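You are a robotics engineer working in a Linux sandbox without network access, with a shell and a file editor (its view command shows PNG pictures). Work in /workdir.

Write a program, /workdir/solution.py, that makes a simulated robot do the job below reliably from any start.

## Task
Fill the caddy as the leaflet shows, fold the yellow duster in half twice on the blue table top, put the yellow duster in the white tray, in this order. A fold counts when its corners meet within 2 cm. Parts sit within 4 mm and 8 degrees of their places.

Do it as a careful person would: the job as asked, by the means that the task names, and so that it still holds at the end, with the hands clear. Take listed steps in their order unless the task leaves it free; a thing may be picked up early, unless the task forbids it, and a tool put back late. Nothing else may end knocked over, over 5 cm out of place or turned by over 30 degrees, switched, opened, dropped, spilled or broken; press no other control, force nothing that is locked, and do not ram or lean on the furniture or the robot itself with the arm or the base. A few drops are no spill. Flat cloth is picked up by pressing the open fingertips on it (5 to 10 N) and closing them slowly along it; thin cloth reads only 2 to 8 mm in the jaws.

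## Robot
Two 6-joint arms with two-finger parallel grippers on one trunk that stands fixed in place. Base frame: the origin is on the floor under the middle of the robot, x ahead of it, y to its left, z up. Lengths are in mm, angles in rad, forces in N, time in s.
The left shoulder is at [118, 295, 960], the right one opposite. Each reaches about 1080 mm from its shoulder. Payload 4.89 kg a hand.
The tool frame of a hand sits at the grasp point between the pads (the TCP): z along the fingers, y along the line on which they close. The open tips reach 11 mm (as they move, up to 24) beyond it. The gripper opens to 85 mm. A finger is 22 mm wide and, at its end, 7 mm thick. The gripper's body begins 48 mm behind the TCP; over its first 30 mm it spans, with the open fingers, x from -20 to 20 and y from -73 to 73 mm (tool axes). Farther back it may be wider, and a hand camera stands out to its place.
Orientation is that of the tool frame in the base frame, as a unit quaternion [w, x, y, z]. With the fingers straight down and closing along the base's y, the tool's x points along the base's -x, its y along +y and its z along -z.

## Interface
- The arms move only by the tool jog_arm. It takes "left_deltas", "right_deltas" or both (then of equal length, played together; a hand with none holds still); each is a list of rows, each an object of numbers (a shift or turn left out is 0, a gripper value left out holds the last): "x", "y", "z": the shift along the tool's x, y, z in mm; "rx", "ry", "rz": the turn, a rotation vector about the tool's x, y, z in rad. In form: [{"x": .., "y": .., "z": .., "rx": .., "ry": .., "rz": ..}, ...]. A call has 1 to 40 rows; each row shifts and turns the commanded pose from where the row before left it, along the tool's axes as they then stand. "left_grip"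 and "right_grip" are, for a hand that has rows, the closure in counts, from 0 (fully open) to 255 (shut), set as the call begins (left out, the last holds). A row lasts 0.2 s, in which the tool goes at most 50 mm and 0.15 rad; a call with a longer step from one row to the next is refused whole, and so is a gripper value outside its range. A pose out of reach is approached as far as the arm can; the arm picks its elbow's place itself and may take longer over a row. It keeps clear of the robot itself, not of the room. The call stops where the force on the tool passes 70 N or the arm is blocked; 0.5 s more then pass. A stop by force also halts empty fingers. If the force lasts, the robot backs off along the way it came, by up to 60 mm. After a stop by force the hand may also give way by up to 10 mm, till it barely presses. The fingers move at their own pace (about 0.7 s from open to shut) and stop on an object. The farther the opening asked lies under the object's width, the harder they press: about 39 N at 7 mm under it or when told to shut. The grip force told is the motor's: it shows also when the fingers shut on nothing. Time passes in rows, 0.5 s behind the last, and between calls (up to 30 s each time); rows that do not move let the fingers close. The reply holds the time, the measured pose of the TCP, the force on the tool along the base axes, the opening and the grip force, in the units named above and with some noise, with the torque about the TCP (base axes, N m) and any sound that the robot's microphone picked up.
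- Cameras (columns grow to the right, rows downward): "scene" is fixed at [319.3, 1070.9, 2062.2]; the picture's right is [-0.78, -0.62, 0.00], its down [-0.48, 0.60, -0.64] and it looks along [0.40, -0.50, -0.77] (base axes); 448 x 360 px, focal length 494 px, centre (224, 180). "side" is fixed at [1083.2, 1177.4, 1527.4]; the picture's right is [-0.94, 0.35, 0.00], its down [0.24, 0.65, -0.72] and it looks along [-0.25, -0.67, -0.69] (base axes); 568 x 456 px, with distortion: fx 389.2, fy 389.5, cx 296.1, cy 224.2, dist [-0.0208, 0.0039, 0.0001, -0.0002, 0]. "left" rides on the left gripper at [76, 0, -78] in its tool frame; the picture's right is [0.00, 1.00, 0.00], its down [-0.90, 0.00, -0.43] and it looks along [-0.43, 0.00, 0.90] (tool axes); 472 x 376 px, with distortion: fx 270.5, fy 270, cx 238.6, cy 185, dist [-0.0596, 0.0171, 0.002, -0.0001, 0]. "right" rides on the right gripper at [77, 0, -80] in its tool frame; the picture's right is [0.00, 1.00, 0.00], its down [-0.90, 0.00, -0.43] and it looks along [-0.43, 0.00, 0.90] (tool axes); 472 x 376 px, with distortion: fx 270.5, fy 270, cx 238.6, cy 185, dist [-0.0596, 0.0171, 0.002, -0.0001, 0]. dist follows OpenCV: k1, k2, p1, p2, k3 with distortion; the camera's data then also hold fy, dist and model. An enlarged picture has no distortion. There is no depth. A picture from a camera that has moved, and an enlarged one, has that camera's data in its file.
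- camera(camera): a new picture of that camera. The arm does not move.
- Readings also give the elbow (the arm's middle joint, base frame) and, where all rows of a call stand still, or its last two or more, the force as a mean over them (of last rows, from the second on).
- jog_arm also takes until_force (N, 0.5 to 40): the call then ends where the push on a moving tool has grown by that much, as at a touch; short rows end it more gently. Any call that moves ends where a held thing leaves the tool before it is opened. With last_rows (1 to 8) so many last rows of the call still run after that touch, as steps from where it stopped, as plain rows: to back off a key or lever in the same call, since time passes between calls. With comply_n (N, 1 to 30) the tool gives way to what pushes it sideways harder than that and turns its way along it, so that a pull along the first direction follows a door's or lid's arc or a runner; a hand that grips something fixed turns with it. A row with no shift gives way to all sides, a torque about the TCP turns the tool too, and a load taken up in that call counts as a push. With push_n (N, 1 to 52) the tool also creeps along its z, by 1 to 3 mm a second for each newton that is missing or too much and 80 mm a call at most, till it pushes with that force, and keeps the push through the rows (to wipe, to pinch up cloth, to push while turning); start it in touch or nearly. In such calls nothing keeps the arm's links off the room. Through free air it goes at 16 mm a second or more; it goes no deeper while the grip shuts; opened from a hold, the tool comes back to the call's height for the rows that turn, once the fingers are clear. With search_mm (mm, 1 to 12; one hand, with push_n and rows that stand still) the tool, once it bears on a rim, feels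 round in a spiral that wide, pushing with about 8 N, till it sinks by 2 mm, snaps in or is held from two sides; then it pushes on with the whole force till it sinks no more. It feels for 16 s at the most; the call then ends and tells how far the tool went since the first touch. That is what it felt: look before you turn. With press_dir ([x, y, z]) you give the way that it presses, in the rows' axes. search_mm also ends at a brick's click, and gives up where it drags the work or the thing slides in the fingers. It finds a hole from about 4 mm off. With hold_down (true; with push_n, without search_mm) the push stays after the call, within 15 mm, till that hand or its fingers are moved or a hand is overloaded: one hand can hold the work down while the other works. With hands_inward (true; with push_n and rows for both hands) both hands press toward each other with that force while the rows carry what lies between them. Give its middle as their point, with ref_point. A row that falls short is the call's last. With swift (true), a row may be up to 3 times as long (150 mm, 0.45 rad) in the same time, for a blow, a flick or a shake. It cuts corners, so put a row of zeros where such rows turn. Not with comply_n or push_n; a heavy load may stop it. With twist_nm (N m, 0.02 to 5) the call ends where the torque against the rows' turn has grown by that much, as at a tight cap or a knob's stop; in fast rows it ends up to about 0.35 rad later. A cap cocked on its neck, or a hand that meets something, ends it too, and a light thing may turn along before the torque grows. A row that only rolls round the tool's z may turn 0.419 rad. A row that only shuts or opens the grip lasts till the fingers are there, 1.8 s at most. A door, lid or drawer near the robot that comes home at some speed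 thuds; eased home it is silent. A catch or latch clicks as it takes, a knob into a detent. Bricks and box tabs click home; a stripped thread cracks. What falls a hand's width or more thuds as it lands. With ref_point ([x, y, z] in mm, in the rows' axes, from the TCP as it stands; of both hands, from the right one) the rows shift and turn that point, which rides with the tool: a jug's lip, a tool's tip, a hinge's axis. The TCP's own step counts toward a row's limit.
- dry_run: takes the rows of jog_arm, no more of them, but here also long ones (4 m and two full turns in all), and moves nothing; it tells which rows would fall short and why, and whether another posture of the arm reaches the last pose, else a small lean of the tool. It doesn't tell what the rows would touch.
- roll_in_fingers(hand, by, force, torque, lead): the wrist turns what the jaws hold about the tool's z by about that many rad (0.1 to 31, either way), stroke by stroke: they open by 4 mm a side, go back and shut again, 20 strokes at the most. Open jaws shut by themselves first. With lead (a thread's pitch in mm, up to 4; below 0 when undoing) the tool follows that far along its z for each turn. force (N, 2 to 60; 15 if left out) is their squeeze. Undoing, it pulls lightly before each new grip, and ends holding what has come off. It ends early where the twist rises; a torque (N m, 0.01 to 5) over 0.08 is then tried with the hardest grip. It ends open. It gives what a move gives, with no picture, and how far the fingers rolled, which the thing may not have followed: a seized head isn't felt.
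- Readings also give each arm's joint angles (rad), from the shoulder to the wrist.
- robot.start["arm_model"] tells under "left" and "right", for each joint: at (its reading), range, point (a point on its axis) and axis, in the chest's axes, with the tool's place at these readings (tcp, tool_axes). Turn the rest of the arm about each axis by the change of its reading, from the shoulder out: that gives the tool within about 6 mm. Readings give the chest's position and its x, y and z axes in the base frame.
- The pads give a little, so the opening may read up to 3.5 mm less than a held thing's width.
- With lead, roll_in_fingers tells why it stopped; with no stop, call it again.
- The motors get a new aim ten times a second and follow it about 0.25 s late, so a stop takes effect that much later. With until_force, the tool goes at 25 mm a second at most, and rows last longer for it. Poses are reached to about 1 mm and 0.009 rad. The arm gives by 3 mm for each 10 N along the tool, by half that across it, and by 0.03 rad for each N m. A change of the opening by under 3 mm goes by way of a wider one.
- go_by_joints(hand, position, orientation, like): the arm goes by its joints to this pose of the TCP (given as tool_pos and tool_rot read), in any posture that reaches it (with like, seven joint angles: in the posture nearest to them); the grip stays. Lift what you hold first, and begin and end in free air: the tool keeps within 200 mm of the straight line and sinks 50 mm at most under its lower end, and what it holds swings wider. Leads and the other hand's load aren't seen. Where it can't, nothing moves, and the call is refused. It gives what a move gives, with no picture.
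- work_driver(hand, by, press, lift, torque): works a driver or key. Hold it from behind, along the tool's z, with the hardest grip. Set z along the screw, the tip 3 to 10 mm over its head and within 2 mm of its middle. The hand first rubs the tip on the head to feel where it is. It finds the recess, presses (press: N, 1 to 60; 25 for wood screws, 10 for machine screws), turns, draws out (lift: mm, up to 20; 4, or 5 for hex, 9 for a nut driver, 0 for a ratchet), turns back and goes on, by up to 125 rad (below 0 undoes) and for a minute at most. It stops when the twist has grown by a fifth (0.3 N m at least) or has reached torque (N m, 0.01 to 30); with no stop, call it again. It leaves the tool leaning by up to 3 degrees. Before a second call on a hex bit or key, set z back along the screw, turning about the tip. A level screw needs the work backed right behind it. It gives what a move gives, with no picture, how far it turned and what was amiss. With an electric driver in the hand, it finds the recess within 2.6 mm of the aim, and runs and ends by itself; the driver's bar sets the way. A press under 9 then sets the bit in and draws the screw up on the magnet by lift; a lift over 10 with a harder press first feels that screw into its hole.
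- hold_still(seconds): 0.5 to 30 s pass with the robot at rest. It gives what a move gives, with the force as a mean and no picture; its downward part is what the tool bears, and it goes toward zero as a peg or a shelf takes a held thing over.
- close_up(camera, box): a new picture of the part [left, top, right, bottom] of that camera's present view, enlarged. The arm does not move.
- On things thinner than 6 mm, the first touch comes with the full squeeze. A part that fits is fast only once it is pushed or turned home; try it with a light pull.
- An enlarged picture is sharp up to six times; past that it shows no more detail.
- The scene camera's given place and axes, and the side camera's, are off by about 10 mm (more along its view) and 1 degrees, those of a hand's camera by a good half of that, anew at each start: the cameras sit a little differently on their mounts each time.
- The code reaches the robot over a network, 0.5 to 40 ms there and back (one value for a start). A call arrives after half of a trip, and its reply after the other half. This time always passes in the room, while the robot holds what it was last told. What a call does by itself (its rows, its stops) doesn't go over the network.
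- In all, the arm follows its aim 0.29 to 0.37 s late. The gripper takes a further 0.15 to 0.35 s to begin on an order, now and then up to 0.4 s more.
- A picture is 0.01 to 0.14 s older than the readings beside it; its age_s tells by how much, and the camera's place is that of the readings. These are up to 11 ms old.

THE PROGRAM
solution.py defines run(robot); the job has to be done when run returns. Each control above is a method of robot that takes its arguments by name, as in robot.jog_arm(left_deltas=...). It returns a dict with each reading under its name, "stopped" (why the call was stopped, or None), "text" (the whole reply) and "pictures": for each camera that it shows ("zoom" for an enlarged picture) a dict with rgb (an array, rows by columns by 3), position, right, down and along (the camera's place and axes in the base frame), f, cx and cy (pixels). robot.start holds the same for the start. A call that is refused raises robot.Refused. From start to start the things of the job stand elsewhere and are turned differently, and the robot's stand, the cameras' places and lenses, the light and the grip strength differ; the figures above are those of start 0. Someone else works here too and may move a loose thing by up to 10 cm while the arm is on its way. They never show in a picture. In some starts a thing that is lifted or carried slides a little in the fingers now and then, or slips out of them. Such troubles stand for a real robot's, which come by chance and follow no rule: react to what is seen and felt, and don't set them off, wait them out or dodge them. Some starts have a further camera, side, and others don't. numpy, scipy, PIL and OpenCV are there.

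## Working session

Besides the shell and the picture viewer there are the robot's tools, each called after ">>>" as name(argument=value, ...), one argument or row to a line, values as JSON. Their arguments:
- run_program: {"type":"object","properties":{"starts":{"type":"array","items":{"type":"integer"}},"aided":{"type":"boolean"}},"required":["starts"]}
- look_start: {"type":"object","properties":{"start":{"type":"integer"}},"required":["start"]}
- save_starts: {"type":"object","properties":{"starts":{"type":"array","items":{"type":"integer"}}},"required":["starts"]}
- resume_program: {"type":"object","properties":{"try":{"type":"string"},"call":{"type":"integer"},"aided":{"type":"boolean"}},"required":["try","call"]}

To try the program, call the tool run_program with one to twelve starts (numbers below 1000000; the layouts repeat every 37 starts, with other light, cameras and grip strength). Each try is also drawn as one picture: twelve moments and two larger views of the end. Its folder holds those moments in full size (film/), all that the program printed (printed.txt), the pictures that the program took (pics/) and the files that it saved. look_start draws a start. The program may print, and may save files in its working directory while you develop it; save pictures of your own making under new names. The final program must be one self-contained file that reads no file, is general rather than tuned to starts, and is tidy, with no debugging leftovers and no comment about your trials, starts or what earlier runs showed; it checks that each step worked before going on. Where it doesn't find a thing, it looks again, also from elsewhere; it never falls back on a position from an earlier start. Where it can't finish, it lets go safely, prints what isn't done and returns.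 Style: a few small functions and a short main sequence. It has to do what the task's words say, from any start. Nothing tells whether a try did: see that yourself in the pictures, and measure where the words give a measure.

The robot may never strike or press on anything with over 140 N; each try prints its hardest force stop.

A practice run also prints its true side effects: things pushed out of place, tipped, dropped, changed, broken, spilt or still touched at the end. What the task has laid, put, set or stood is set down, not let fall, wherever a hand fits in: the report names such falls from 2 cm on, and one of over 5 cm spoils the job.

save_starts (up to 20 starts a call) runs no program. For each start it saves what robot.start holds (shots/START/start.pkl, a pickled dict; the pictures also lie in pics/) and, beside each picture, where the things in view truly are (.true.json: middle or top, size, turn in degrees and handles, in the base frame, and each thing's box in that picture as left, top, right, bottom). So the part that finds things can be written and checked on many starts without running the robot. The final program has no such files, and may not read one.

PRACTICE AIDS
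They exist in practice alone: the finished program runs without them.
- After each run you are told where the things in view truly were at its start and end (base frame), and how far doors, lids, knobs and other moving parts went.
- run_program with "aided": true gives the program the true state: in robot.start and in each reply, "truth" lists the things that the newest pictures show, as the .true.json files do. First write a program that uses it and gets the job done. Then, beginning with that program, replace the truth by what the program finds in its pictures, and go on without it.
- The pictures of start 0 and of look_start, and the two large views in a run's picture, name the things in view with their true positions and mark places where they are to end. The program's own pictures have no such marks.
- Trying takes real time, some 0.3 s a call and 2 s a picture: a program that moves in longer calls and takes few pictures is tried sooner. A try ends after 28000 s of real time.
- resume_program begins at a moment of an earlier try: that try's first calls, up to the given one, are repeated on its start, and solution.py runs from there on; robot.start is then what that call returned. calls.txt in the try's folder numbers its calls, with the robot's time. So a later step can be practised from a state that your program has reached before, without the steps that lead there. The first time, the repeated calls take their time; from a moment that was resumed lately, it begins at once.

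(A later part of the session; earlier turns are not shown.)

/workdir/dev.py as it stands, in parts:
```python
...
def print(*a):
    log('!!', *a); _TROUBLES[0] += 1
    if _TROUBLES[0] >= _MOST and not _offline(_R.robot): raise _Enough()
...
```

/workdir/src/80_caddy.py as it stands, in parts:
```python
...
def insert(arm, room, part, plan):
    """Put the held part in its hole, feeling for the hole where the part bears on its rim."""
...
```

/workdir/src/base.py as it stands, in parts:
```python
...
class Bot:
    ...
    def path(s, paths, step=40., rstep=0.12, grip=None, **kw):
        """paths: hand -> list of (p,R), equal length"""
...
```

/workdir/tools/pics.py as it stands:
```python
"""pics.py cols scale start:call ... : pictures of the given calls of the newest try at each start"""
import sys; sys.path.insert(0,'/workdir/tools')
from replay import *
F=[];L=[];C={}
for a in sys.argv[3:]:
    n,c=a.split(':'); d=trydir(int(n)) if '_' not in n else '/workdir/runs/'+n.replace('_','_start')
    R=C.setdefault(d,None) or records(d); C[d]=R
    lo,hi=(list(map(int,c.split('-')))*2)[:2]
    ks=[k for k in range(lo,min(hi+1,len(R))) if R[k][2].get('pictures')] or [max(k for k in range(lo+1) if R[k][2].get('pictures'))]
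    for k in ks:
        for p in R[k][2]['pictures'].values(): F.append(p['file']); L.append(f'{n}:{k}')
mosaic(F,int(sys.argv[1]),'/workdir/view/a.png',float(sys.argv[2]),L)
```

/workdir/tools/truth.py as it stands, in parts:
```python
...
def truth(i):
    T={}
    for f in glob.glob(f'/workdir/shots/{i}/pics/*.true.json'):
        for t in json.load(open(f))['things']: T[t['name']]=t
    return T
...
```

```bash
cd /workdir; cat src/80_caddy.py src/99_main.py src/75_look.py
```

```text
# ---------------------------------------------------------------- filling the caddy

def pick(arm, room, part, plan, views):
    """Look once more from just above the part, then take it."""
    travel(arm, Skyline(room, PARTS), shifted(plan.start @ plan.hold, HOVER * Z), opening=plan.pick_opening)
    view = snap(arm, middle_of(part), 40 + part.shape.height)
    seen, edges = fit_edges(part.shape, plan.start, [view], (3, 2, 1.5), (2, 2, 0, 0, 0, 0.05))
    if edges < 0.35 or norm(at(seen) - at(plan.start)) > 3:
        raise Trouble(f"the {part.name} has moved")
    target = fit_edges(part.shape, plan.start, views + [view], (2, 1.5), FLAT)[0] @ plan.hold
    arm.settle_at(shifted(target, HOVER * Z))
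    if arm.go(target, until_force=6) and at(arm.pose)[2] > at(target)[2] + 2:
        raise Trouble(f"the fingers met something on their way to the {part.name}")
    arm.settle_at(target)
    part.pose = None
    arm.grip(0)
    if abs(arm.opening + 1.5 - plan.width) > 4:
        raise Trouble(f"the fingers did not close on the {part.name}")


def seen_hold(arm, part, hold):
    """The tool's pose on the held part: as it was, unless the hand's camera clearly shows that the part has slid."""
    tool, pads = arm.pose, pose(10 * Z)
    held = tool @ np.linalg.inv(hold)
    view = snap(arm, middle_of(part, held), 25 + part.shape.height)
    fits = []
    for drop, turn in grid([0, 4, 8, 12], [0, -0.12, 0.12]):
        slid = shifted(tool, -drop * Z) @ pads @ pose(turn=turn * Y) @ np.linalg.inv(hold @ pads)
        T, edges = fit_edges(part.shape, slid, [view], (3, 2, 1.5, 1, 1), (3, 0.3, 3, 0, 0.1, 0), tool[:3, :3])
        step = step_between(held @ hold @ pads, T @ hold @ pads)
        slide = norm(step[:3]) + 40 * norm(step[3:])
        fits.append((edges - 0.015 * slide + 0.05 * (slide < 5), edges, slide, T))
    _, edges, slide, T = max(fits, key=lambda fit: fit[0])
    return np.linalg.inv(T) @ tool if edges > 0.4 and slide > 8 else hold


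def lower(arm, target):
    """Lower the hand gently to the target and a little beyond, till something bears."""
    arm.go(shifted(target, -8 * Z), speed=12, until_force=4)


def release(arm, part, plan):
    arm.grip(plan.place_opening)
    part.pose, part.leads = plan.goal, [plan.goal]
    arm.go(shifted(arm.pose, HOVER * Z), speed=100)


def carry_to(arm, room, part, plan, height):
    """Bring the held part to this height above its goal."""
    load = carry(np.linalg.inv(plan.hold), part.shape.skin[:400])
    travel(arm, Skyline(room, PARTS), shifted(plan.goal @ plan.hold, height * Z), load)
    plan.hold = seen_hold(arm, part, plan.hold)


def insert(arm, room, part, plan):
    """Put the held part in its hole, feeling for the hole where the part bears on its rim."""
    goal_on_caddy = np.linalg.inv(room.caddy) @ plan.goal
    for _ in range(3):
        carry_to(arm, room, part, plan, CADDY.depth + 22)
        held = carry(arm.pose @ np.linalg.inv(plan.hold), part.shape.corners)
        track_caddy(room, [snap(arm).without([held])], room.caddy)
        plan.goal = room.caddy @ goal_on_caddy
        target = plan.goal @ plan.hold
        arm.settle_at(shifted(target, (CADDY.depth + 5) * Z))
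        lower(arm, target)
        if 9 < at(arm.pose)[2] - at(target)[2] < CADDY.depth + 8:
            arm.grip(None, push_n=8, search_mm=3, press_dir=(-arm.pose[2, :3]).tolist())
        if at(arm.pose)[2] - at(target)[2] < 9:
            return release(arm, part, plan)
        arm.go(shifted(arm.pose, 20 * Z), speed=100)
    raise Trouble(f"the {part.name} does not go into its hole")


def in_its_hole(room, part):
    hole = hole_of(room.caddy, part)
    upright = abs(part.pose[2, 2]) > 0.99 and (part.pose[2, 2] > 0 or not part.shape.ends_differ)
    return upright and norm(middle_of(part) - middle_of(part, hole)) < 4


def seen_seated(arm, room, part):
    """Whether the part is seen from two sides to sit in its hole."""
    views = [close_look(arm, room, part, (-100, side, 210)) for side in (-80, 80)]
    part.pose, edges = fit_edges(part.shape, part.pose, views, (5, 3, 2, 1.5), (2, 2, 1, 0.02, 0.02, 0.02), ground=room.ground)
    track_caddy(room, [view.without([carry(part.pose, part.shape.corners)]) for view in views], room.caddy)
    return edges > 0.5 and in_its_hole(room, part)


def put_aside(arm, room, part, views, away_from):
    """Stand the part on a free spot, or else lay it there with its top toward the robot; false if neither can be done."""
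    spots = free_spots(room, [other for other in PARTS if other is not part], at(part.pose))
    spots = spots[norm(spots - away_from) > 110][:40:13]
    ways = [shifted(room.table, -at(room.table)) @ pose(turn=tilt * Y) @ pose(turn=turn * Z)
            for tilt, turn in grid([0, -np.pi / 2], [0] if part.shape.round else [0, np.pi / 2])]
    plans = (plan_transfer(arm, room, part, goal) for way in ways for goal in laid_down(room, part.shape, spots, way)[0])
    plan = next(filter(None, plans), None)
    if plan:
        pick(arm, room, part, plan, views)
        carry_to(arm, room, part, plan, 22)
        lower(arm, plan.goal @ plan.hold)
        release(arm, part, plan)
    return plan is not None


def make_room(arm, room, part):
    """Move the loose part that stands nearest to this one out of the way; false if none is near or can be taken."""
    distance = lambda other: norm(middle_of(other) - middle_of(part))
    loose = [other for other in PARTS if other is not part and not other.placed and other.leads]
    return any(put_aside(arm, room, other, inspect(arm, room, other), middle_of(part))
               for other in sorted(loose, key=distance) if distance(other) < 90)


def advance(arm, room, part):
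    """Put the part in its hole or, where that takes more than one grasp, get one step nearer to it."""
    views = inspect(arm, room, part)
    part.placed = in_its_hole(room, part)
    if part.placed:
        return
    plan = plan_transfer(arm, room, part, hole_of(room.caddy, part))
    if not plan or (plan.cost > 9 and part.pose[2, 2] < 0.7):
        if put_aside(arm, room, part, views, at(room.caddy)):
            return
    if plan:
        pick(arm, room, part, plan, views)
        insert(arm, room, part, plan)
        part.placed = seen_seated(arm, room, part)
    elif not make_room(arm, room, part):
        raise Trouble(f"the {part.name} cannot be got at")


def let_go(arm, room):
    """Put what the hand still holds on a free spot, and raise the hand."""
    if arm.holds:
        arm.go(shifted(arm.pose, 30 * Z), speed=100)
        spot = free_spots(room, PARTS, at(arm.pose))[0]
        travel(arm, Skyline(room, PARTS), shifted(arm.pose, spot + 130 * Z - at(arm.pose)), grid([-30, 30], [-30, 30], [90]))
        arm.go(shifted(arm.pose, -130 * Z), speed=25, until_force=4)
    arm.grip(arm.opening + 10)
    arm.go(shifted(arm.pose, 60 * Z), speed=100)


def fill_caddy(arm, room):
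    survey(arm, room)
    for part in PARTS:
        misses = 0
        for _ in range(8):
            try:
                advance(arm, room, part)
            except Trouble as trouble:
                print(trouble)
                misses += not part.leads
                let_go(arm, room)
                survey(arm, room, whole_table=misses % 2 == 0 and misses > 0)
            if part.placed:
                part.pose = hole_of(room.caddy, part)
                break
        else:
            print(f"the {part.name} is not in the caddy")


def run(robot):
    readings = dict(robot.start)
    arms = [Arm(robot, name, readings) for name in ("left", "right")]
    table = find_table(robot, arms)
    main, helper = sorted(arms, key=lambda arm: norm(arm.shoulder - at(table)))
    park(helper)
    room = explore(main, table)
    fill_caddy(main, room)


# ---------------------------------------------------------------- looking round

def go_to_look(arm, table, target, offset, turn=0, sky=None):
    """Aim the camera at the target from this offset in the table's axes, or from as near to there as the arm gets."""
    eye = target + table[:3, :3] @ offset
    for _ in range(40):
        T = sight_pose(eye, target, bearing(axis(table, 0)) + turn)
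        if not arm.reaches(T):
            eye = eye + 15 * level(arm.shoulder - eye)
        elif sky and sky.hand_gap(arm, T, FULLY_OPEN, 12) < 20:
            eye = eye + 12 * Z - 6 * axis(table, 0)
        else:
            break
    opening = None if arm.holds else FULLY_OPEN
    if sky:
        travel(arm, sky, T, opening=opening, speed=240)
    else:
        arm.go(T, opening=opening, speed=240)


def look(arm, table, target, offset, turn=0, width=None, sky=None):
    go_to_look(arm, table, target, offset, turn, sky)
    return snap(arm, target if width else None, width)


def park(arm):
    arm.go(frame(np.array([440, 450 * arm.side, 1100]), -X, -Z), speed=240)


def find_table(robot, arms):
    """The table's rough pose from the fixed cameras; if they don't show it, again with the arms drawn back."""
    pictures = robot.start["pictures"]
    names = [name for name in pictures if name not in ("left", "right")]
    for _ in range(2):
        in_the_way = np.concatenate([arm.links(arm.pose) for arm in arms])
        views = [View(pictures[name], in_the_way=in_the_way) for name in names]
        table, match = find_rectangle(views, "table", TABLE_HALF + 20, Chart(pose((600, 0, TABLE_HEIGHT)), (1300, 1500), 20))
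        if match > 0.2:
            return facing_away(table)
        for arm in arms:
            park(arm)
        pictures = {name: robot.camera(camera=name)["pictures"][name] for name in names}
    raise Trouble("the blue table was not found")


def best_caddy(views, table):
    finds = [find_caddy(view, table) for view in views if view.shows["wood"].mean() > 0.04]
    return max(finds, key=lambda find: find[1], default=(table, 0))


def overview(arm, table):
    """Pictures of the whole table from high up, and the pose of the caddy in them."""
    views = []
    for x, ys in ((-150, (-390, -130, 130, 390)), (-50, (260, 0, -260))):
        views += [look(arm, table, carry(table, [(x, y, 0)])[0], (-130, 0, 470)) for y in ys]
        caddy, match = best_caddy(views[-len(ys):], table)
        if match > 22:
            return views, caddy
    raise Trouble("the caddy was not found")


def explore(arm, table):
    """Calibrate the hand's camera on the caddy's holes, and find the big things on the table."""
    views, caddy = overview(arm, table)
    stands = (((-30, 110, 270), -1.3), ((-10, 0, 290), 0), ((-30, -110, 270), 1.3), ((-150, 0, 250), 0))
    near = [look(arm, caddy, at(caddy), offset, turn, 190) for offset, turn in stands]
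    views += [look(arm, caddy, carry(caddy, [(-40, y, 0)])[0], (-30, 0, 300)) for y in (-130, 130)]
    caddy, edges = fit_edges(CADDY, caddy, near + views, (12, 12, 9, 9, 6, 6, 4, 3, 2, 1.5, 1.5), (30, 30, 30, 0, 0, 0.1), calibrate=True)
    if fit_edges(CADDY, caddy, near, (1.5,), np.zeros(6))[1] < 0.5:
        raise Trouble("the camera could not be calibrated on the caddy")
    table = shifted(table, (at(caddy)[2] - CADDY.height - BOARD_HEIGHT - at(table)[2]) * Z)
    room = Room(locate(views, "table", TABLE_HALF, Chart(table, TABLE_HALF + 200, 10)))
    room.caddy = caddy
    room.board = locate(views, "wood", BOARD_HALF, Chart(shifted(room.table, BOARD_HEIGHT * Z), TABLE_HALF, 6))
    room.tray = locate(views, "white", TRAY_HALF, Chart(shifted(room.table, TRAY_HEIGHT * Z), TABLE_HALF, 6))
    room.map_duster(views)
    room.map_clutter(views)
    return room


def track_caddy(room, views, start):
    """Fit the caddy anew, from this pose, to the rims that the parts leave in sight; they move along with it."""
    placed = [part for part in PARTS if part.placed]
    views = [view.without([carry(hole_of(start, part), part.shape.corners.clip([-99, -99, CADDY.depth], None))
                           for part in placed]) for view in views]
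    caddy, edges = fit_edges(CADDY, start, views, (6, 4, 3, 2, 1.5, 1.5), (3, 3, 0, 0, 0, 0.01))
    if edges > 0.45 and norm(carry(caddy, CADDY.points) - carry(room.caddy, CADDY.points)).max() > 1.5:
        room.caddy = caddy
        for part in placed:
            part.pose = hole_of(caddy, part)
    return edges > 0.45


def survey(arm, room, whole_table=False):
    """Look over the board and its surroundings, or over the whole table, and find the parts that are still loose."""
    middle = 0 if whole_table else local(room.table, at(room.board))[1] - 40
    front = [(-200, y, -110) for y in np.arange(-450, 451, 180) if whole_table or abs(y) < 300]
    back = [(-100 + 60 * whole_table, y, -10) for y in np.arange(420, -421, -210) if whole_table or abs(y) < 300]
    sky = Skyline(room, PARTS)
    views = [look(arm, room.table, carry(room.table, [(x, middle + y, 0)])[0], (lean, 0, 320), sky=sky)
             for x, y, lean in front + back]
    if not track_caddy(room, views, room.caddy):
        track_caddy(room, views, best_caddy(views, room.table)[0])
    room.map_duster(views)
    for view in views:
        room.weigh(view)
    for part in sorted(PARTS, key=lambda part: (not part.placed, PLAINEST_FIRST.index(part.shape.colours[0]))):
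        if not part.placed:
            fits = search(room, part, views)
            part.leads = [T for score, _, T in fits[:3] if score > 0.14]
            part.pose = part.leads[0] if part.leads else None
        for view in views if part.pose is not None else ():
            explain(view, part)


def close_look(arm, room, part, offset):
    """An enlarged picture of the part, without the parts that stand in front of it."""
    middle = middle_of(part)
    view = look(arm, room.table, middle, offset, width=55 + 0.7 * part.shape.height, sky=Skyline(room, PARTS))
    nearer = lambda other: norm((middle_of(other) - at(view.camera))[:2]) < norm((middle - at(view.camera))[:2])
    view = view.without([carry(other.pose, other.shape.corners) for other in PARTS if other.placed and nearer(other)])
    room.weigh(view)
    return view


def inspect(arm, room, part):
    """Follow the part's leads till enlarged pictures show it, and fit its pose to them; returns the pictures."""
    for part.pose in part.leads:
        views = []
        for offset in ((-90, 70, 220), (10, -70, 230), (-100, -50, 210)):
            views.append(close_look(arm, room, part, offset))
            if len(views) > 1:
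                spots = middle_of(part) + grid(range(-15, 16, 3), range(-15, 16, 3), [0])
                poses = [part.pose, *likely_poses(room, part.shape, views, spots)]
                _, edges, T = best_fit(room, part.shape, views, poses, 12)
                if edges > 0.5:
                    part.pose, part.leads = T, [T]
                    return views
    part.pose, part.leads = None, []
    raise Trouble(f"the {part.name} was not found")
```

```bash
cd /workdir; python3 tools/calls.py 050_6 216 250 | cut -c1-170; python3 tools/calls.py 050_17 84 92 | cut -c1-170; python3 tools/pics.py 4 0.7 050_6:215 050_17:83 050_12:174 050_12:204 050_22:236 050_22:266 050_28:248 050_6:137
```

```text
217 440.2 {'right': 23, 'left': 23, 'right_grip': 129, 'left_grip': 129}  l tip[-257.4  120.8   32.4] w41.5 g0 F[ 0.5 -0.4 -0.5] r tip[-281.6 -136.3   28.5] w42.7 g0 F[ 0
218 441.2 {'right': 2, 'left': 2}  l tip[-254.3  121.3   31.8] w41.5 g0 F[-0.6 -0.7  0.5] r tip[-278.5 -137.6   29.8] w42.7 g0 F[ 0.1 -0.4  0.1] 
219 443.3 {'right': 8, 'until_force': 4}  r tip[-278.3 -137.3    2.3] w42.7 g0 F[-0.3 -0.3  2.6] stopped in row 8 (right h
220 445.6 {'left': 9, 'until_force': 4}  l tip[-255.3  120.8    2.5] w42.2 g0 F[ 0.1 -0.2  0.6] stopped in row 9 (left ha
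221 447.4 {'right': 6, 'left': 6, 'push_n': 5}  l tip[-255.2  120.7    2.3] w42.2 g0 F[-0.6  1.1  4.7] r tip[-276.6 -117.3    1.7] w43.1 g1 F[-0.3 -0.7  4.3] 
222 454.0 {'right': 6, 'left': 6, 'right_grip': 255, 'left_grip': 255, 'push_n': 7}  l tip[-254.2  119.8    2.1] w2.2 g25 F[-1.2 -1.3  7.6] r tip[-277.2 -116.1    1.9] w5
223 455.2 {'right': 3, 'left': 3, 'right_grip': 255, 'left_grip': 255}  l tip[-254.1  120.2    9.7] w2.2 g25 F[-1.1 -1.   0.2] r tip[-277.4 -115.8   12.8] w5.2 g4 F[ 0.9 
224 458.2 {'right': 12, 'left': 12}  l tip[-254.7  121.8  339. ] w2.2 g25 F[-2.  -1.3 -0.5] r tip[-277.1 -117.9  333.7] w5.6 g4 F[2.3 2.  0. ] 
225 459.4 {'right': 5, 'left': 5, 'until_force': 2.5}  l tip[-254.9  119.2  338.9] w2.2 g25 F[-2.9 -2.4  0.8] r tip[-278.1 -122.3  333.4] w4.2 g2 F[ 1.8  2.6 -0.2] stoppe
226 461.1 {'right': 2, 'left': 2}  l tip[-255.   102.8  336.2] w2.2 g25 F[ 1.  -1.3  0.1] r tip[-276.8 -116.9  331.3] w2.5 g24 F[-0.3 -0.8 -0.8] 
227 467.3 {'right': 28, 'left': 28}  l tip[-169.2   72.8   12.2] w2.2 g25 F[-0.1  1.   1.5] r tip[-170.7 -148.     9.6] w2.5 g25 F[-0.5 -0.3  0.8] 
228 468.5 {'right': 1, 'left': 1, 'right_grip': 201, 'left_grip': 201}  l tip[-169.3   72.7   12.5] w18.1 g0 F[-0.4  0.   1.1] r tip[-170.7 -148.     9.8] w18.6 g0 F[0.5 
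229 470.3 {'right': 6, 'left': 6}  l tip[-127.6   73.2   39.9] w18.1 g0 F[-0.7 -0.5  1. ] r tip[-130.7 -147.    35.7] w18.6 g0 F[0.1 0.1 0.8] 
230 471.7 {'right': 4, 'left': 4}  l tip[-141.6   75.2   99.9] w18.1 g0 F[ 0.3  0.1 -0.1] r tip[-144.1 -153.3   94. ] w18.6 g0 F[-0.1 -0.4  0.6] 
231 476.3 {'left': 20}  l tip[-937.1  476.6  339.3] w18.1 g0 F[-0.4  0.5 -0.2] 
233 478.7 {'right': 9, 'right_grip': 0}  r tip[-237.   -38.3   40.8] w85.0 g0 F[-0.7 -0.1 -0.3] 
234 479.7 {'right': 2}  r tip[-238.2  -37.6   41.1] w85.0 g0 F[0.  0.6 0.9] 
235 482.1 {'right': 9, 'until_force': 4}  r tip[-239.9  -38.7    1.3] w85.0 g0 F[0.  0.1 0.2] 
236 486.1 {'right': 17, 'push_n': 4}  r tip[-53.7 -38.   -0.3] w85.0 g0 F[-0.7 -0.2  2.2] 
237 486.9 {'right': 1, 'right_grip': 0}  r tip[-53.7 -38.   -0.3] w85.0 g0 F[ 0.  -1.   2.3] 
238 488.6 {'right': 5}  r tip[-54.1 -38.4  43.6] w85.0 g0 F[-0.5 -0.8 -0.1] 
239 490.0 {'right': 4}  r tip[-66.4 -46.5 103.7] w85.0 g0 F[0.4 0.2 0.2] 
240 491.2 {'left': 2}  l tip[-936.8  479.   336.2] w18.1 g0 F[ 0.  -0.6  0.1] 
241 493.9 {'right': 10, 'right_grip': 0}  r tip[-126.7  -36.3  363.2] w85.0 g0 F[-1.   0.3  0.9] 
242 494.9 {'seconds': 0.5}  l tip[-936.8  479.   336.2] w18.1 g0 F[ 0.1 -0.1  0.2] r tip[-126.7  -36.4  363.1] w85.0 g0 F[ 0.7 -0.1 -0.6] 
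244 497.8 {'right': 10, 'right_grip': 0}  r tip[ -76.9 -352.8  362.3] w85.0 g0 F[ 1.4 -0.1  0.9] 
245 498.8 {'seconds': 0.5}  l tip[-936.7  478.7  336.4] w18.1 g0 F[ 0.8  0.5 -0.3] r tip[ -76.9 -352.6  362.3] w85.0 g0 F[ 0.2 -0.8 -0.3] 
247 501.7 {'right': 11, 'right_grip': 0}  r tip[-75.7   0.5 365.6] w85.0 g0 F[-0.1  0.3  0.8] 
248 502.7 {'seconds': 0.5}  l tip[-936.9  478.8  336.4] w18.1 g0 F[-0.7  0.3  0.1] r tip[-75.8   0.3 365.6] w85.0 g0 F[ 0.  -0.1 -0.5] 
250 505.3 {'right': 9, 'right_grip': 0}  r tip[-130.9  270.   376.5] w85.0 g0 F[0.3 0.2 0.9] 
85 161.2 {'right': 13, 'right_grip': 129}  r tip[-256.9 -141.7   29.6] w42.0 g0 F[0.6 1.5 0.7] 
86 162.2 {'right': 2}  r tip[-256.5 -142.7   29.4] w42.0 g0 F[-1.1 -0.5  0.2] 
87 164.4 {'right': 8, 'until_force': 4}  r tip[-256.5 -142.9    1.6] w42.0 g0 F[0.3 1.  2.4] stopped in row 8 (right h
88 166.8 {'right': 6, 'right_grip': 255, 'push_n': 7}  r tip[-256.8 -142.7    1.4] w1.6 g38 F[-0.1  0.2  2.5] 
89 168.0 {'right': 3, 'right_grip': 255}  r tip[-257.3 -143.    10.5] w1.6 g38 F[ 0.1  0.  -0.1] 
90 174.1 {'right': 38}  r tip[-272.3   12.3  420. ] w0.0 g30 F[-1.   0.   0.8] stopped in row 29 (right 
91 175.6 {'right': 1, 'left': 1, 'right_grip': 135, 'left_grip': 135}  l tip[-888.7  475.   339. ] w39.9 g0 F[0.3 0.  1. ] r tip[-271.8   12.5  422.5] w40.0 g0 F[ 0.4 -0.
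92 177.2 {'right': 5, 'left': 5}  l tip[-889.1  474.1  383.8] w39.9 g0 F[-0.2 -0.4 -0.5] r tip[-271.5   13.   467.5] w40.0 g0 F[-0.4  0.3 -0.3] 
```

View /workdir/view/a.png

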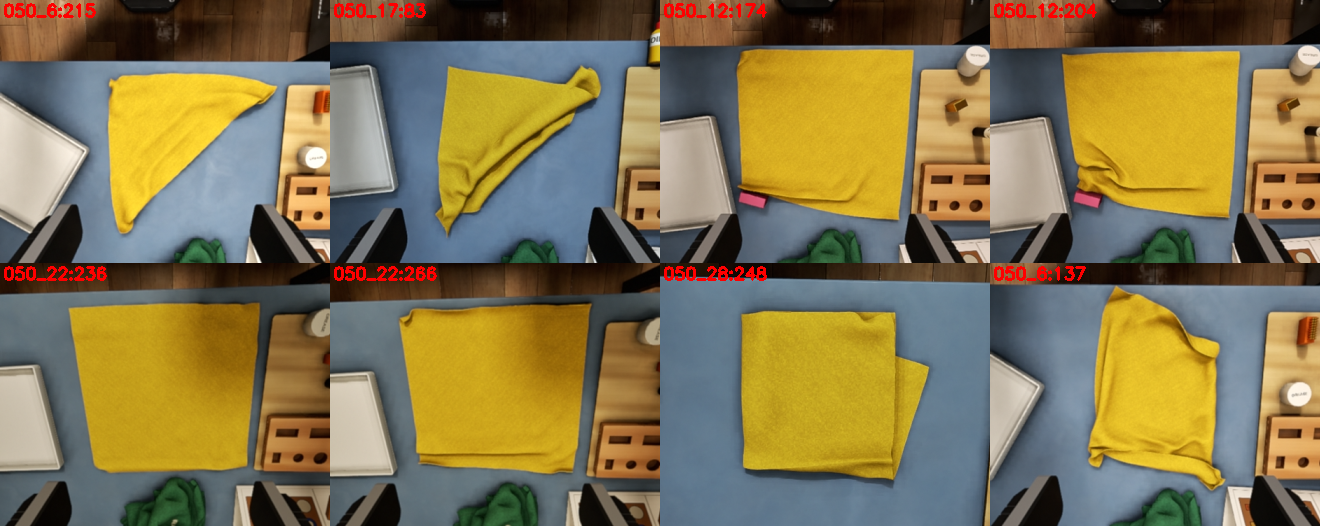

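```bash
cd /workdir; cat tools/truth.py | head -30; cat > /tmp/t9.py <<'E'
import sys; sys.path.insert(0,'tools')
from truth import *
import numpy as np
for i in range(37):
    T=truth(i); t=T['blue table top']; c=np.array(t.get('top',t.get('centre')),float); a=np.radians(t['yaw']+90); R=np.array([[np.cos(a),-np.sin(a)],[np.sin(a),np.cos(a)]])
    out=[]
    for n in ('cleaner bottle','oil bottle','graphite tube','wheel gauge','grease pot','abrasive block','wheel brush'):
        if n not in T: out.append(n[:9]+'?'); continue
        p=(np.array(T[n]['centre'][:2])-c[:2])@R
        if p[1]<110: out.append('%s(%d,%d,%d)'%(n.split()[-1 if n.startswith('wheel') else 0][:5],*p,T[n]['centre'][2]-740))
    tr=T.get('white tray'); p=(np.array(tr.get('centre',tr.get('top'))[:2])-c[:2])@R if tr else [0,0]
    print(i,c[:2].astype(int),'tray %d,%d'%tuple(p),*out)
E
python3 /tmp/t9.py; cat src/50_room.py src/70_plan.py
```

```text
import json,glob,numpy as np
def truth(i):
    T={}
    for f in glob.glob(f'/workdir/shots/{i}/pics/*.true.json'):
        for t in json.load(open(f))['things']: T[t['name']]=t
    return T
def tframe(T):
    t=T['blue table top']; a=np.radians(t['yaw']+90)
    R=np.array([[np.cos(a),-np.sin(a),0],[np.sin(a),np.cos(a),0],[0,0,1]]); o=np.array(t['top'])
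    return R,o,t['yaw']+90
0 [930 200] tray 0,0 oil(-50,46,39) gauge(-214,19,17)
1 [ 729 -516] tray -147,-403 clean(-105,91,39) greas(-169,28,17)
2 [ 693 -551] tray -127,-414 greas(-74,26,17)
3 [880 150] tray -65,-334 clean(-77,99,39)
4 [ 693 -551] tray -113,-432 brush(-205,54,18)
5 [ 764 -481] tray -142,-411 gauge(-39,38,17) greas(-256,53,17)
6 [ 764 -551] tray -108,-383 oil(-56,94,39)
7 [880 150] tray -110,-401 greas(-65,53,17) abras(-150,50,16)
8 [ 764 -481] tray 0,0 gauge(-292,27,17) greas(-100,26,17)
9 [ 693 -551] tray -77,-387 greas(-265,50,17) abras(-150,99,16)
10 [880 250] tray 0,0 greas(-137,61,17)
11 [ 729 -516] tray -103,-364 clean(-203,11,39) oil(-265,72,39)
12 [ 693 -551] tray -57,-330 oil(-208,95,39) brush(-263,48,18)
13 [880 150] tray 0,0 greas(-211,13,17) brush(-273,78,18)
14 [880 150] tray -141,-404 greas(-80,59,17)
15 [880 250] tray -65,-348
16 [ 729 -516] tray -132,-428 oil(-168,12,39) abras(-269,105,16) brush(-21,82,18)
17 [ 729 -516] tray -146,-374 abras(-255,92,16)
18 [ 693 -551] tray -50,-417 oil(-149,65,39)
19 [880 150] tray -111,-419 clean(-138,80,39) oil(-156,16,39)
20 [930 250] tray -76,-331 greas(-261,100,17)
21 [930 250] tray 0,0 gauge(-255,54,17) abras(-48,109,16) brush(-188,59,8)
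22 [980 200] tray 0,0 abras(-21,97,16)
23 [930 200] tray -109,-351 clean(-217,91,17) greas(-88,61,17) abras(-276,5,16)
24 [930 200] tray -129,-367 gauge(-252,96,17) brush(-55,45,18)
25 [880 150] tray 0,0 oil(-270,65,39) greas(-166,68,17)
26 [930 200] tray -131,-346 oil(-217,76,39) brush(-262,96,18)
27 [ 693 -551] tray 0,0 brush(-239,21,18)
28 [ 764 -481] tray -103,-361
29 [880 150] tray -122,-418 oil(-256,93,39) greas(-191,93,17) brush(-159,23,18)
30 [ 729 -516] tray -132,-414 abras(-229,10,16) brush(-126,34,18)
31 [880 150] tray -131,-331 clean(-260,2,39) greas(-231,79,17) abras(-63,21,16)
32 [880 150] tray -128,-348 greas(-115,4,17) brush(-287,105,18)
33 [880 150] tray -75,-416 gauge(-145,7,17) brush(-257,72,18)
34 [880 150] tray 0,0 oil(-78,43,39) gauge(-142,99,17) brush(-204,83,18)
35 [930 200] tray 0,0 oil(-141,26,39) greas(-16,107,17)
36 [880 150] tray -96,-400 greas(-14,58,17) abras(-275,97,16) brush(-208,29,18)
# ---------------------------------------------------------------- the table and the big things on it

TABLE_HEIGHT = 740
TABLE_HALF, BOARD_HALF, TRAY_HALF = np.array([310, 600]), np.array([150, 110]), np.array([110, 110])
BOARD_HEIGHT, TRAY_HEIGHT = 9, 22


class Chart:
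    """Square cells on a level rectangle round a pose."""

    def __init__(self, T, half, cell):
        self.pose, self.cell, self.count = T, cell, np.ceil(np.divide(half, cell)).astype(int)
        self.shape = tuple(2 * self.count + 1)
        self.own = grid(*(cell * np.arange(-n, n + 1) for n in self.count), [0]).reshape(self.shape + (3,))
        self.points = carry(T, self.own)

    def read(self, image, points):
        return sample(image, (local(self.pose, points)[..., :2] / self.cell + self.count)[..., ::-1])

    def share(self, views, image_of):
        """For each cell, the mean of the views' images there, and the number of views that see it."""
        total = seen = 0
        for view in views:
            pixels = view.project(self.points)
            total, seen = total + sample(image_of(view) * view.clear, pixels), seen + sample(view.clear, pixels)
        return total / np.maximum(seen, 0.01), seen

    def best_match(self, evidence, pattern, radius, yaws):
        """The pose at which a pattern, a function of points in its own frame, agrees best with the evidence."""
        patch = Chart(np.eye(4), (radius, radius), self.cell).own
        found = []
        for yaw in yaws:
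            kernel = pattern(local(pose(turn=yaw * Z), patch)).astype(np.float32)
            match = cv2.filter2D(np.float32(evidence), -1, kernel / np.abs(kernel).sum(), borderType=cv2.BORDER_CONSTANT)
            found.append((match.max(), yaw, np.unravel_index(match.argmax(), match.shape)))
        quality, yaw, cell = max(found)
        return self.pose @ pose(self.own[cell], yaw * Z), quality


def outside(points, half):
    """How far points lie outside of a rectangle round the origin; negative inside."""
    return np.max(np.abs(points[..., :2]) - half, axis=-1)


def find_rectangle(views, colour, half, chart):
    """The pose of a rectangle of this colour on the chart, and how well it matches."""
    def pattern(points):
        distance = outside(points, half) / chart.cell
        return np.interp(distance, (-0.5, 0.5, 4, 5), (1, -0.5, -0.5, 0))

    share, _ = chart.share(views, lambda view: view.shows[colour])
    return chart.best_match(share, pattern, norm(half) + 5 * chart.cell, np.radians(np.arange(-90, 90, 2)))


def locate(views, colour, half, chart):
    """The pose of a level rectangle of this colour, fitted to its edges."""
    T, match = find_rectangle(views, colour, half, chart)
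    if match < 0.2:
        raise Trouble(f"no {colour} rectangle was found")
    outline = Shape((0, *half, colour), (0.01, *half, colour))
    return fit_edges(outline, facing_away(T), views, (20, 20, 12, 6, 3), (9, 9, 0, 0, 0, 0.03))[0]


def facing_away(T):
    """The same level rectangle, with its x axis pointing away from the robot."""
    return T if axis(T, 0) @ at(T) > 0 else T @ pose(turn=np.pi * Z)


def blobs(mask):
    """The mask's connected pieces, largest first."""
    labels, _ = ndimage.label(mask)
    return (labels == k + 1 for k in np.argsort(-np.bincount(labels.ravel())[1:]))


def box(T, half, depth):
    """The corners of a box whose top is centred on T."""
    return carry(T, grid([-half[0], half[0]], [-half[1], half[1]], [0, -depth]))


def depth_in(mask):
    """For each cell of the mask, the distance in cells to the nearest cell outside of it."""
    return cv2.distanceTransform(np.uint8(mask), cv2.DIST_L2, 5)


def wide_pieces(mask, radius):
    """What is wider than twice the radius in the mask, with its corners."""
    core = depth_in(mask) > radius
    return ndimage.binary_propagation(core, mask=mask & (depth_in(~core) < 3 * radius))


def duster_pixels(view):
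    yellow = ndimage.binary_fill_holes(view.shows["yellow"] & (view.clear > 0))
    return wide_pieces(yellow, 22 / view.pixel_size(view.on_plane(view.centre, TABLE_HEIGHT)))


def find_caddy(view, table):
    """The pose of the caddy's top, told by its dark holes, and how well they match."""
    rims = cKDTree(CADDY.points)

    def pattern(points):
        distance, k = rims.query(points)
        return np.clip(dot(points - CADDY.points[k], CADDY.outward[k]) / 2, -1, 1) * (distance < 7)

    chart = Chart(shifted(table, (BOARD_HEIGHT + CADDY.height) * Z), TABLE_HALF, 2)
    red, _ = chart.share([view], lambda view: view.rgb[..., 0])
    warm, _ = chart.share([view], lambda view: view.shows["wood"] | view.shows["orange"])
    contrast = (red - ndimage.gaussian_filter(red, 6)) * (ndimage.uniform_filter(warm, 9) > 0.6)
    return chart.best_match(contrast, pattern, 110, np.radians(np.arange(-180, 180, 4)))


class Room:
    """Where the table and the big things on it are."""

    def __init__(self, table):
        self.table, self.chart, self.fine = table, Chart(table, TABLE_HALF + 100, 4), Chart(table, TABLE_HALF + 100, 1.2)
        self.board = self.caddy = self.tray = self.bay = None
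        self.clutter = self.duster = np.zeros(self.chart.shape, bool)

    def on(self, points, *things):
        """Whether the points lie over one of these things."""
        halves = {"table": TABLE_HALF, "board": BOARD_HALF, "caddy": CADDY.half, "tray": TRAY_HALF}
        return np.any([outside(local(getattr(self, name), points), halves[name]) < 0 for name in things], axis=0)

    def ground(self, points):
        """The height of the table, the board or the caddy under the points."""
        heights = np.full(points.shape[:-1], at(self.table)[2])
        for name in ("board", "caddy"):
            heights[self.on(points, name)] = at(getattr(self, name))[2]
        return heights

    def map_duster(self, views):
        share, seen = self.chart.share(views, duster_pixels)
        self.duster = np.where(seen > 0.5, share > 0.6, self.duster) & self.on(self.chart.points, "table")

    def map_clutter(self, views):
        """Mark all else that hides the table top; the wall behind counts too."""
        points = self.chart.points
        hidden = self.chart.share(views, lambda view: view.shows["table"])[0] < 0.3
        hidden &= self.on(points, "table") | (self.chart.own[..., 0] > 0)
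        known = ndimage.binary_dilation(self.on(points, "board", "tray") | self.duster, iterations=4)
        self.clutter = wide_pieces(hidden & ~known, 35 / self.chart.cell)

    def weigh(self, view):
        """Note for each colour how much each pixel speaks for a part of that colour."""
        seen = view.on_plane(grid(*map(np.arange, view.size)).reshape(*view.size, 2).swapaxes(0, 1), at(self.table)[2])
        caddy = view.outline(box(self.caddy, CADDY.half, CADDY.height), 2)
        wood = view.shows["wood"] & (caddy | view.outline(box(self.board, BOARD_HALF, BOARD_HEIGHT), 2))
        free = (view.clear > 0) & ~(caddy & view.shows["brown"])
        bare = free & (outside(local(self.table, seen), TABLE_HALF) < -10)
        bare &= self.chart.read(self.clutter | self.duster, seen) == 0
        bare &= ~view.outline(box(self.tray, TRAY_HALF, TRAY_HEIGHT), 3)
        bare &= ~ndimage.binary_dilation(duster_pixels(view), iterations=2)
        bare &= np.abs(outside(local(self.board, seen), BOARD_HALF + 4)) > 6 * view.shows["black"] - 1
        against = np.where(view.shows["table"], -1, np.where(wood, -0.5, -0.2)) * bare
        view.evidence = {colour: np.float32(np.where(shows & ~wood, free if colour in ("pink", "blue") else bare, against))
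                         for colour, shows in view.shows.items()}


# ---------------------------------------------------------------- keeping clear, and choosing a grasp

HOVER, WALL_HEIGHT = 70, 2000

# Room beside the part for each finger, room to keep round the fingers, and the cost of making do with that
BERTHS = ((8, 6, 0), (5.5, 3.5, 1.5), (13, 3.5, 2), (4, 2, 4))


class Skyline:
    """How high the table is built up at each spot, with these parts on it."""

    def __init__(self, room, parts):
        self.chart, self.base, self.grown = room.fine, at(room.table)[2], {}
        behind = np.maximum.accumulate(room.clutter)
        piles = [np.minimum(2.5 * room.chart.cell * depth + foot * (depth > 0), top)
                 for depth, foot, top in ((np.cumsum(behind, axis=0), 20, 290), (depth_in(room.duster), 5, 65))]
        points = self.chart.points
        rim = TRAY_HEIGHT * (np.abs(outside(local(room.tray, points), TRAY_HALF) + 3) < 4)
        self.heights = np.float32(np.max([room.chart.read(np.maximum(*piles), points), room.ground(points) - self.base, rim], axis=0))
        self.heights[self.chart.own[..., 0] > TABLE_HALF[0] - 8] = WALL_HEIGHT
        for part in parts:
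            if part.pose is not None:
                self.add(part.shape, part.pose)

    def add(self, shape, T):
        points = carry(T, np.r_[shape.skin, shape.edge_table[0]])
        cells = np.round(local(self.chart.pose, points)[:, :2] / self.chart.cell + self.chart.count).astype(int)
        np.maximum.at(self.heights, tuple(np.clip(cells, 0, 2 * self.chart.count).T), points[:, 2] - self.base)

    def top(self, points, margin):
        """The height of the highest thing within the margin round each point."""
        if margin not in self.grown:
            size = 2 * round(margin / self.chart.cell) + 1
            kind = cv2.MORPH_ELLIPSE if margin < 20 else cv2.MORPH_RECT
            self.grown[margin] = cv2.dilate(self.heights, cv2.getStructuringElement(kind, (size, size)))
        return self.base + self.chart.read(self.grown[margin], points)

    def gap(self, points, margin):
        return np.min(points[..., 2] - self.top(points, margin), axis=-1)

    def hand_gap(self, arm, poses, opening, margin):
        """For each pose, how far the arm could sink before it touches something."""
        return np.min([self.gap(carry(poses, finger_points(opening).reshape(-1, 3)), margin),
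                       self.gap(carry(poses, HAND_BODY), 14) - 6, self.gap(arm.links(poses), 50) - 55], axis=0)


def travel(arm, sky, goal, load=None, opening=None, speed=200, low=False):
    """Go up as far as is needed to pass over everything, then across, then down to the goal."""
    start = arm.pose
    lowest = max(0 if low else at(start)[2], at(goal)[2], 0 if load is not None else sky.base + 135)
    for height in lowest + np.arange(0, 300, 12):
        up, over = (arm.within_reach(shifted(T, (height - at(T)[2]) * Z)) for T in (start, goal))
        path = np.r_[[up], arm.between(up, over, 40)]
        gap = sky.hand_gap(arm, path, max(arm.opening, opening or 0), 12).min()
        if gap > 12 and (load is None or sky.gap(carry(path, load), 12).min() > 12):
            return arm.go(up, over, goal, speed=speed, opening=opening)
    raise Trouble("there is no free way")


def symmetries(shape):
    """The poses that lay the shape on itself."""
    turns = pose(turn=np.outer(np.arange(0, 6.2, np.pi / (12 if shape.round else 1)), Z))
    return turns if shape.ends_differ else np.r_[turns, turns @ pose(shape.height * Z, np.pi * X)]


def grasps(shape):
    """For each pair of sides: the width, tool poses in the shape's frame that hold it there, and their costs."""
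    widest = shape.rings[:, :2].max(axis=0)
    top = shape.rings[shape.rings[:, 0] > 0.9 * widest[0], 2].max()
    pad = grid(np.linspace(-10, 10, 7), [0], -np.arange(1.5, 35, 3))
    for side in range(1 if shape.round else 2):
        width, span, along = 2 * widest[1 - side], 3.3 if shape.round else widest[side], (X, Y)[side]
        offsets = np.arange(-4, 5) * (max(span, 10) / 4)
        pitch, offset, height = grid(np.arange(-12, 12) * np.pi / 12, offsets, np.arange(top, 0, -1.5 - top / 25)).T[..., None]
        fingers = np.sin(pitch) * along - np.cos(pitch) * Z
        tips = frame(offset * along + height * Z, np.cross(np.cross(Z, along), fingers), fingers)
        touch = carry(tips, pad)
        touching = (np.abs(touch @ along) < span) & (touch[..., 2] > 0) & (touch[..., 2] < top)
        count = np.maximum(touching.sum(axis=1), 1)
        centre = np.sum(touch * touching[..., None], axis=1) / count[:, None]
        lopsided = np.abs(touching @ pad[:, 0]) / count + np.abs(centre @ along) / 2
        costs = (8 if shape.round else 20) / count + 0.12 * lopsided + 0.02 * np.abs(centre[:, 2] - top / 2)
        yield width, (tips @ pose(-finger_tip(width) * Z))[count > 4], costs[count > 4]


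def posture_costs(arm, sky, poses, width):
    """What it costs the arm to take these poses; infinite where it plainly cannot."""
    costs = np.full(poses.shape[:-2], np.inf)
    steep = poses[..., 2, 2] < -0.48
    T = poses[steep]
    tips = grid([-11, 11], [-width / 2 - 9, width / 2 + 9], [finger_tip(width)])
    can = arm.reaches(T) & arm.reaches(shifted(T, HOVER * Z)) & (sky.gap(carry(T, tips), 0) > 1)
    costs[steep] = np.where(can, 3 * np.arccos(np.minimum(-T[:, 2, 2], 1)) ** 1.5 + 0.25 * np.abs(arm.roll(T)), np.inf)
    return costs


def berth_costs(arm, sky, poses, costs, width):
    """The costs with that of a tight spot added, and how wide to open the hand at each pose."""
    untried, openings, extra = np.isfinite(costs), np.zeros(costs.shape), np.full(costs.shape, np.inf)
    for room_for_finger, margin, cost in BERTHS:
        opening, fits = width + 2 * room_for_finger, untried.copy()
        fits[untried] = sky.hand_gap(arm, poses[untried], opening, margin) > 1.5
        extra[fits], openings[fits], untried = cost, opening, untried & ~fits
    return costs + extra, openings


def plan_transfer(arm, room, part, goal):
    """The best way to take the part from where it is to the goal in one grasp, or None."""
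    start = frame(at(part.pose), Z, axis(part.pose, 2)) if part.shape.round and part.pose[2, 2] < 0.98 else part.pose
    ends, skies, best = [T @ symmetries(part.shape) for T in (start, goal)], [], None
    for T in (start, goal):
        skies.append(Skyline(room, [other for other in PARTS if other is not part]))
        skies[-1].add(part.shape, T)
    for width, holds, costs in grasps(part.shape):
        postures = [posture_costs(arm, sky, end[:, None] @ holds, width) for sky, end in zip(skies, ends)]
        least = costs + postures[0].min(axis=0) + postures[1].min(axis=0)
        for batch in np.array_split(np.argsort(least), len(least) // 15):
            if least[batch[0]] >= (best.cost - 0.5 if best else np.inf):
                break
            (picking, pick_openings), (placing, place_openings) = (
                berth_costs(arm, sky, end[:, None] @ holds[batch], posture[:, batch], width)
                for sky, end, posture in zip(skies, ends, postures))
            total = costs[batch] + picking.min(axis=0) + placing.min(axis=0)
            k = total.argmin()
            i, j = picking[:, k].argmin(), placing[:, k].argmin()
            if total[k] < (best.cost if best else np.inf):
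                best = SimpleNamespace(cost=total[k], width=width, hold=holds[batch[k]], start=ends[0][i], goal=ends[1][j],
                                       pick_opening=pick_openings[i, k], place_opening=place_openings[j, k])
    return best


def free_spots(room, parts, near):
    """Bare, flat spots well away from these parts and all else, the nearest to a point first."""
    sky = Skyline(room, parts)
    spots = Chart(room.table, TABLE_HALF - 70, 15).points.reshape(-1, 3)
    spots[:, 2] = room.ground(spots)
    rim = np.abs(outside(local(room.board, spots), BOARD_HALF))
    spots = spots[(sky.top(spots, 50) < spots[:, 2] + 10) & (rim > 40) & ~room.on(spots, "caddy", "tray")]
    return spots[np.argsort(norm(spots - near))]
```

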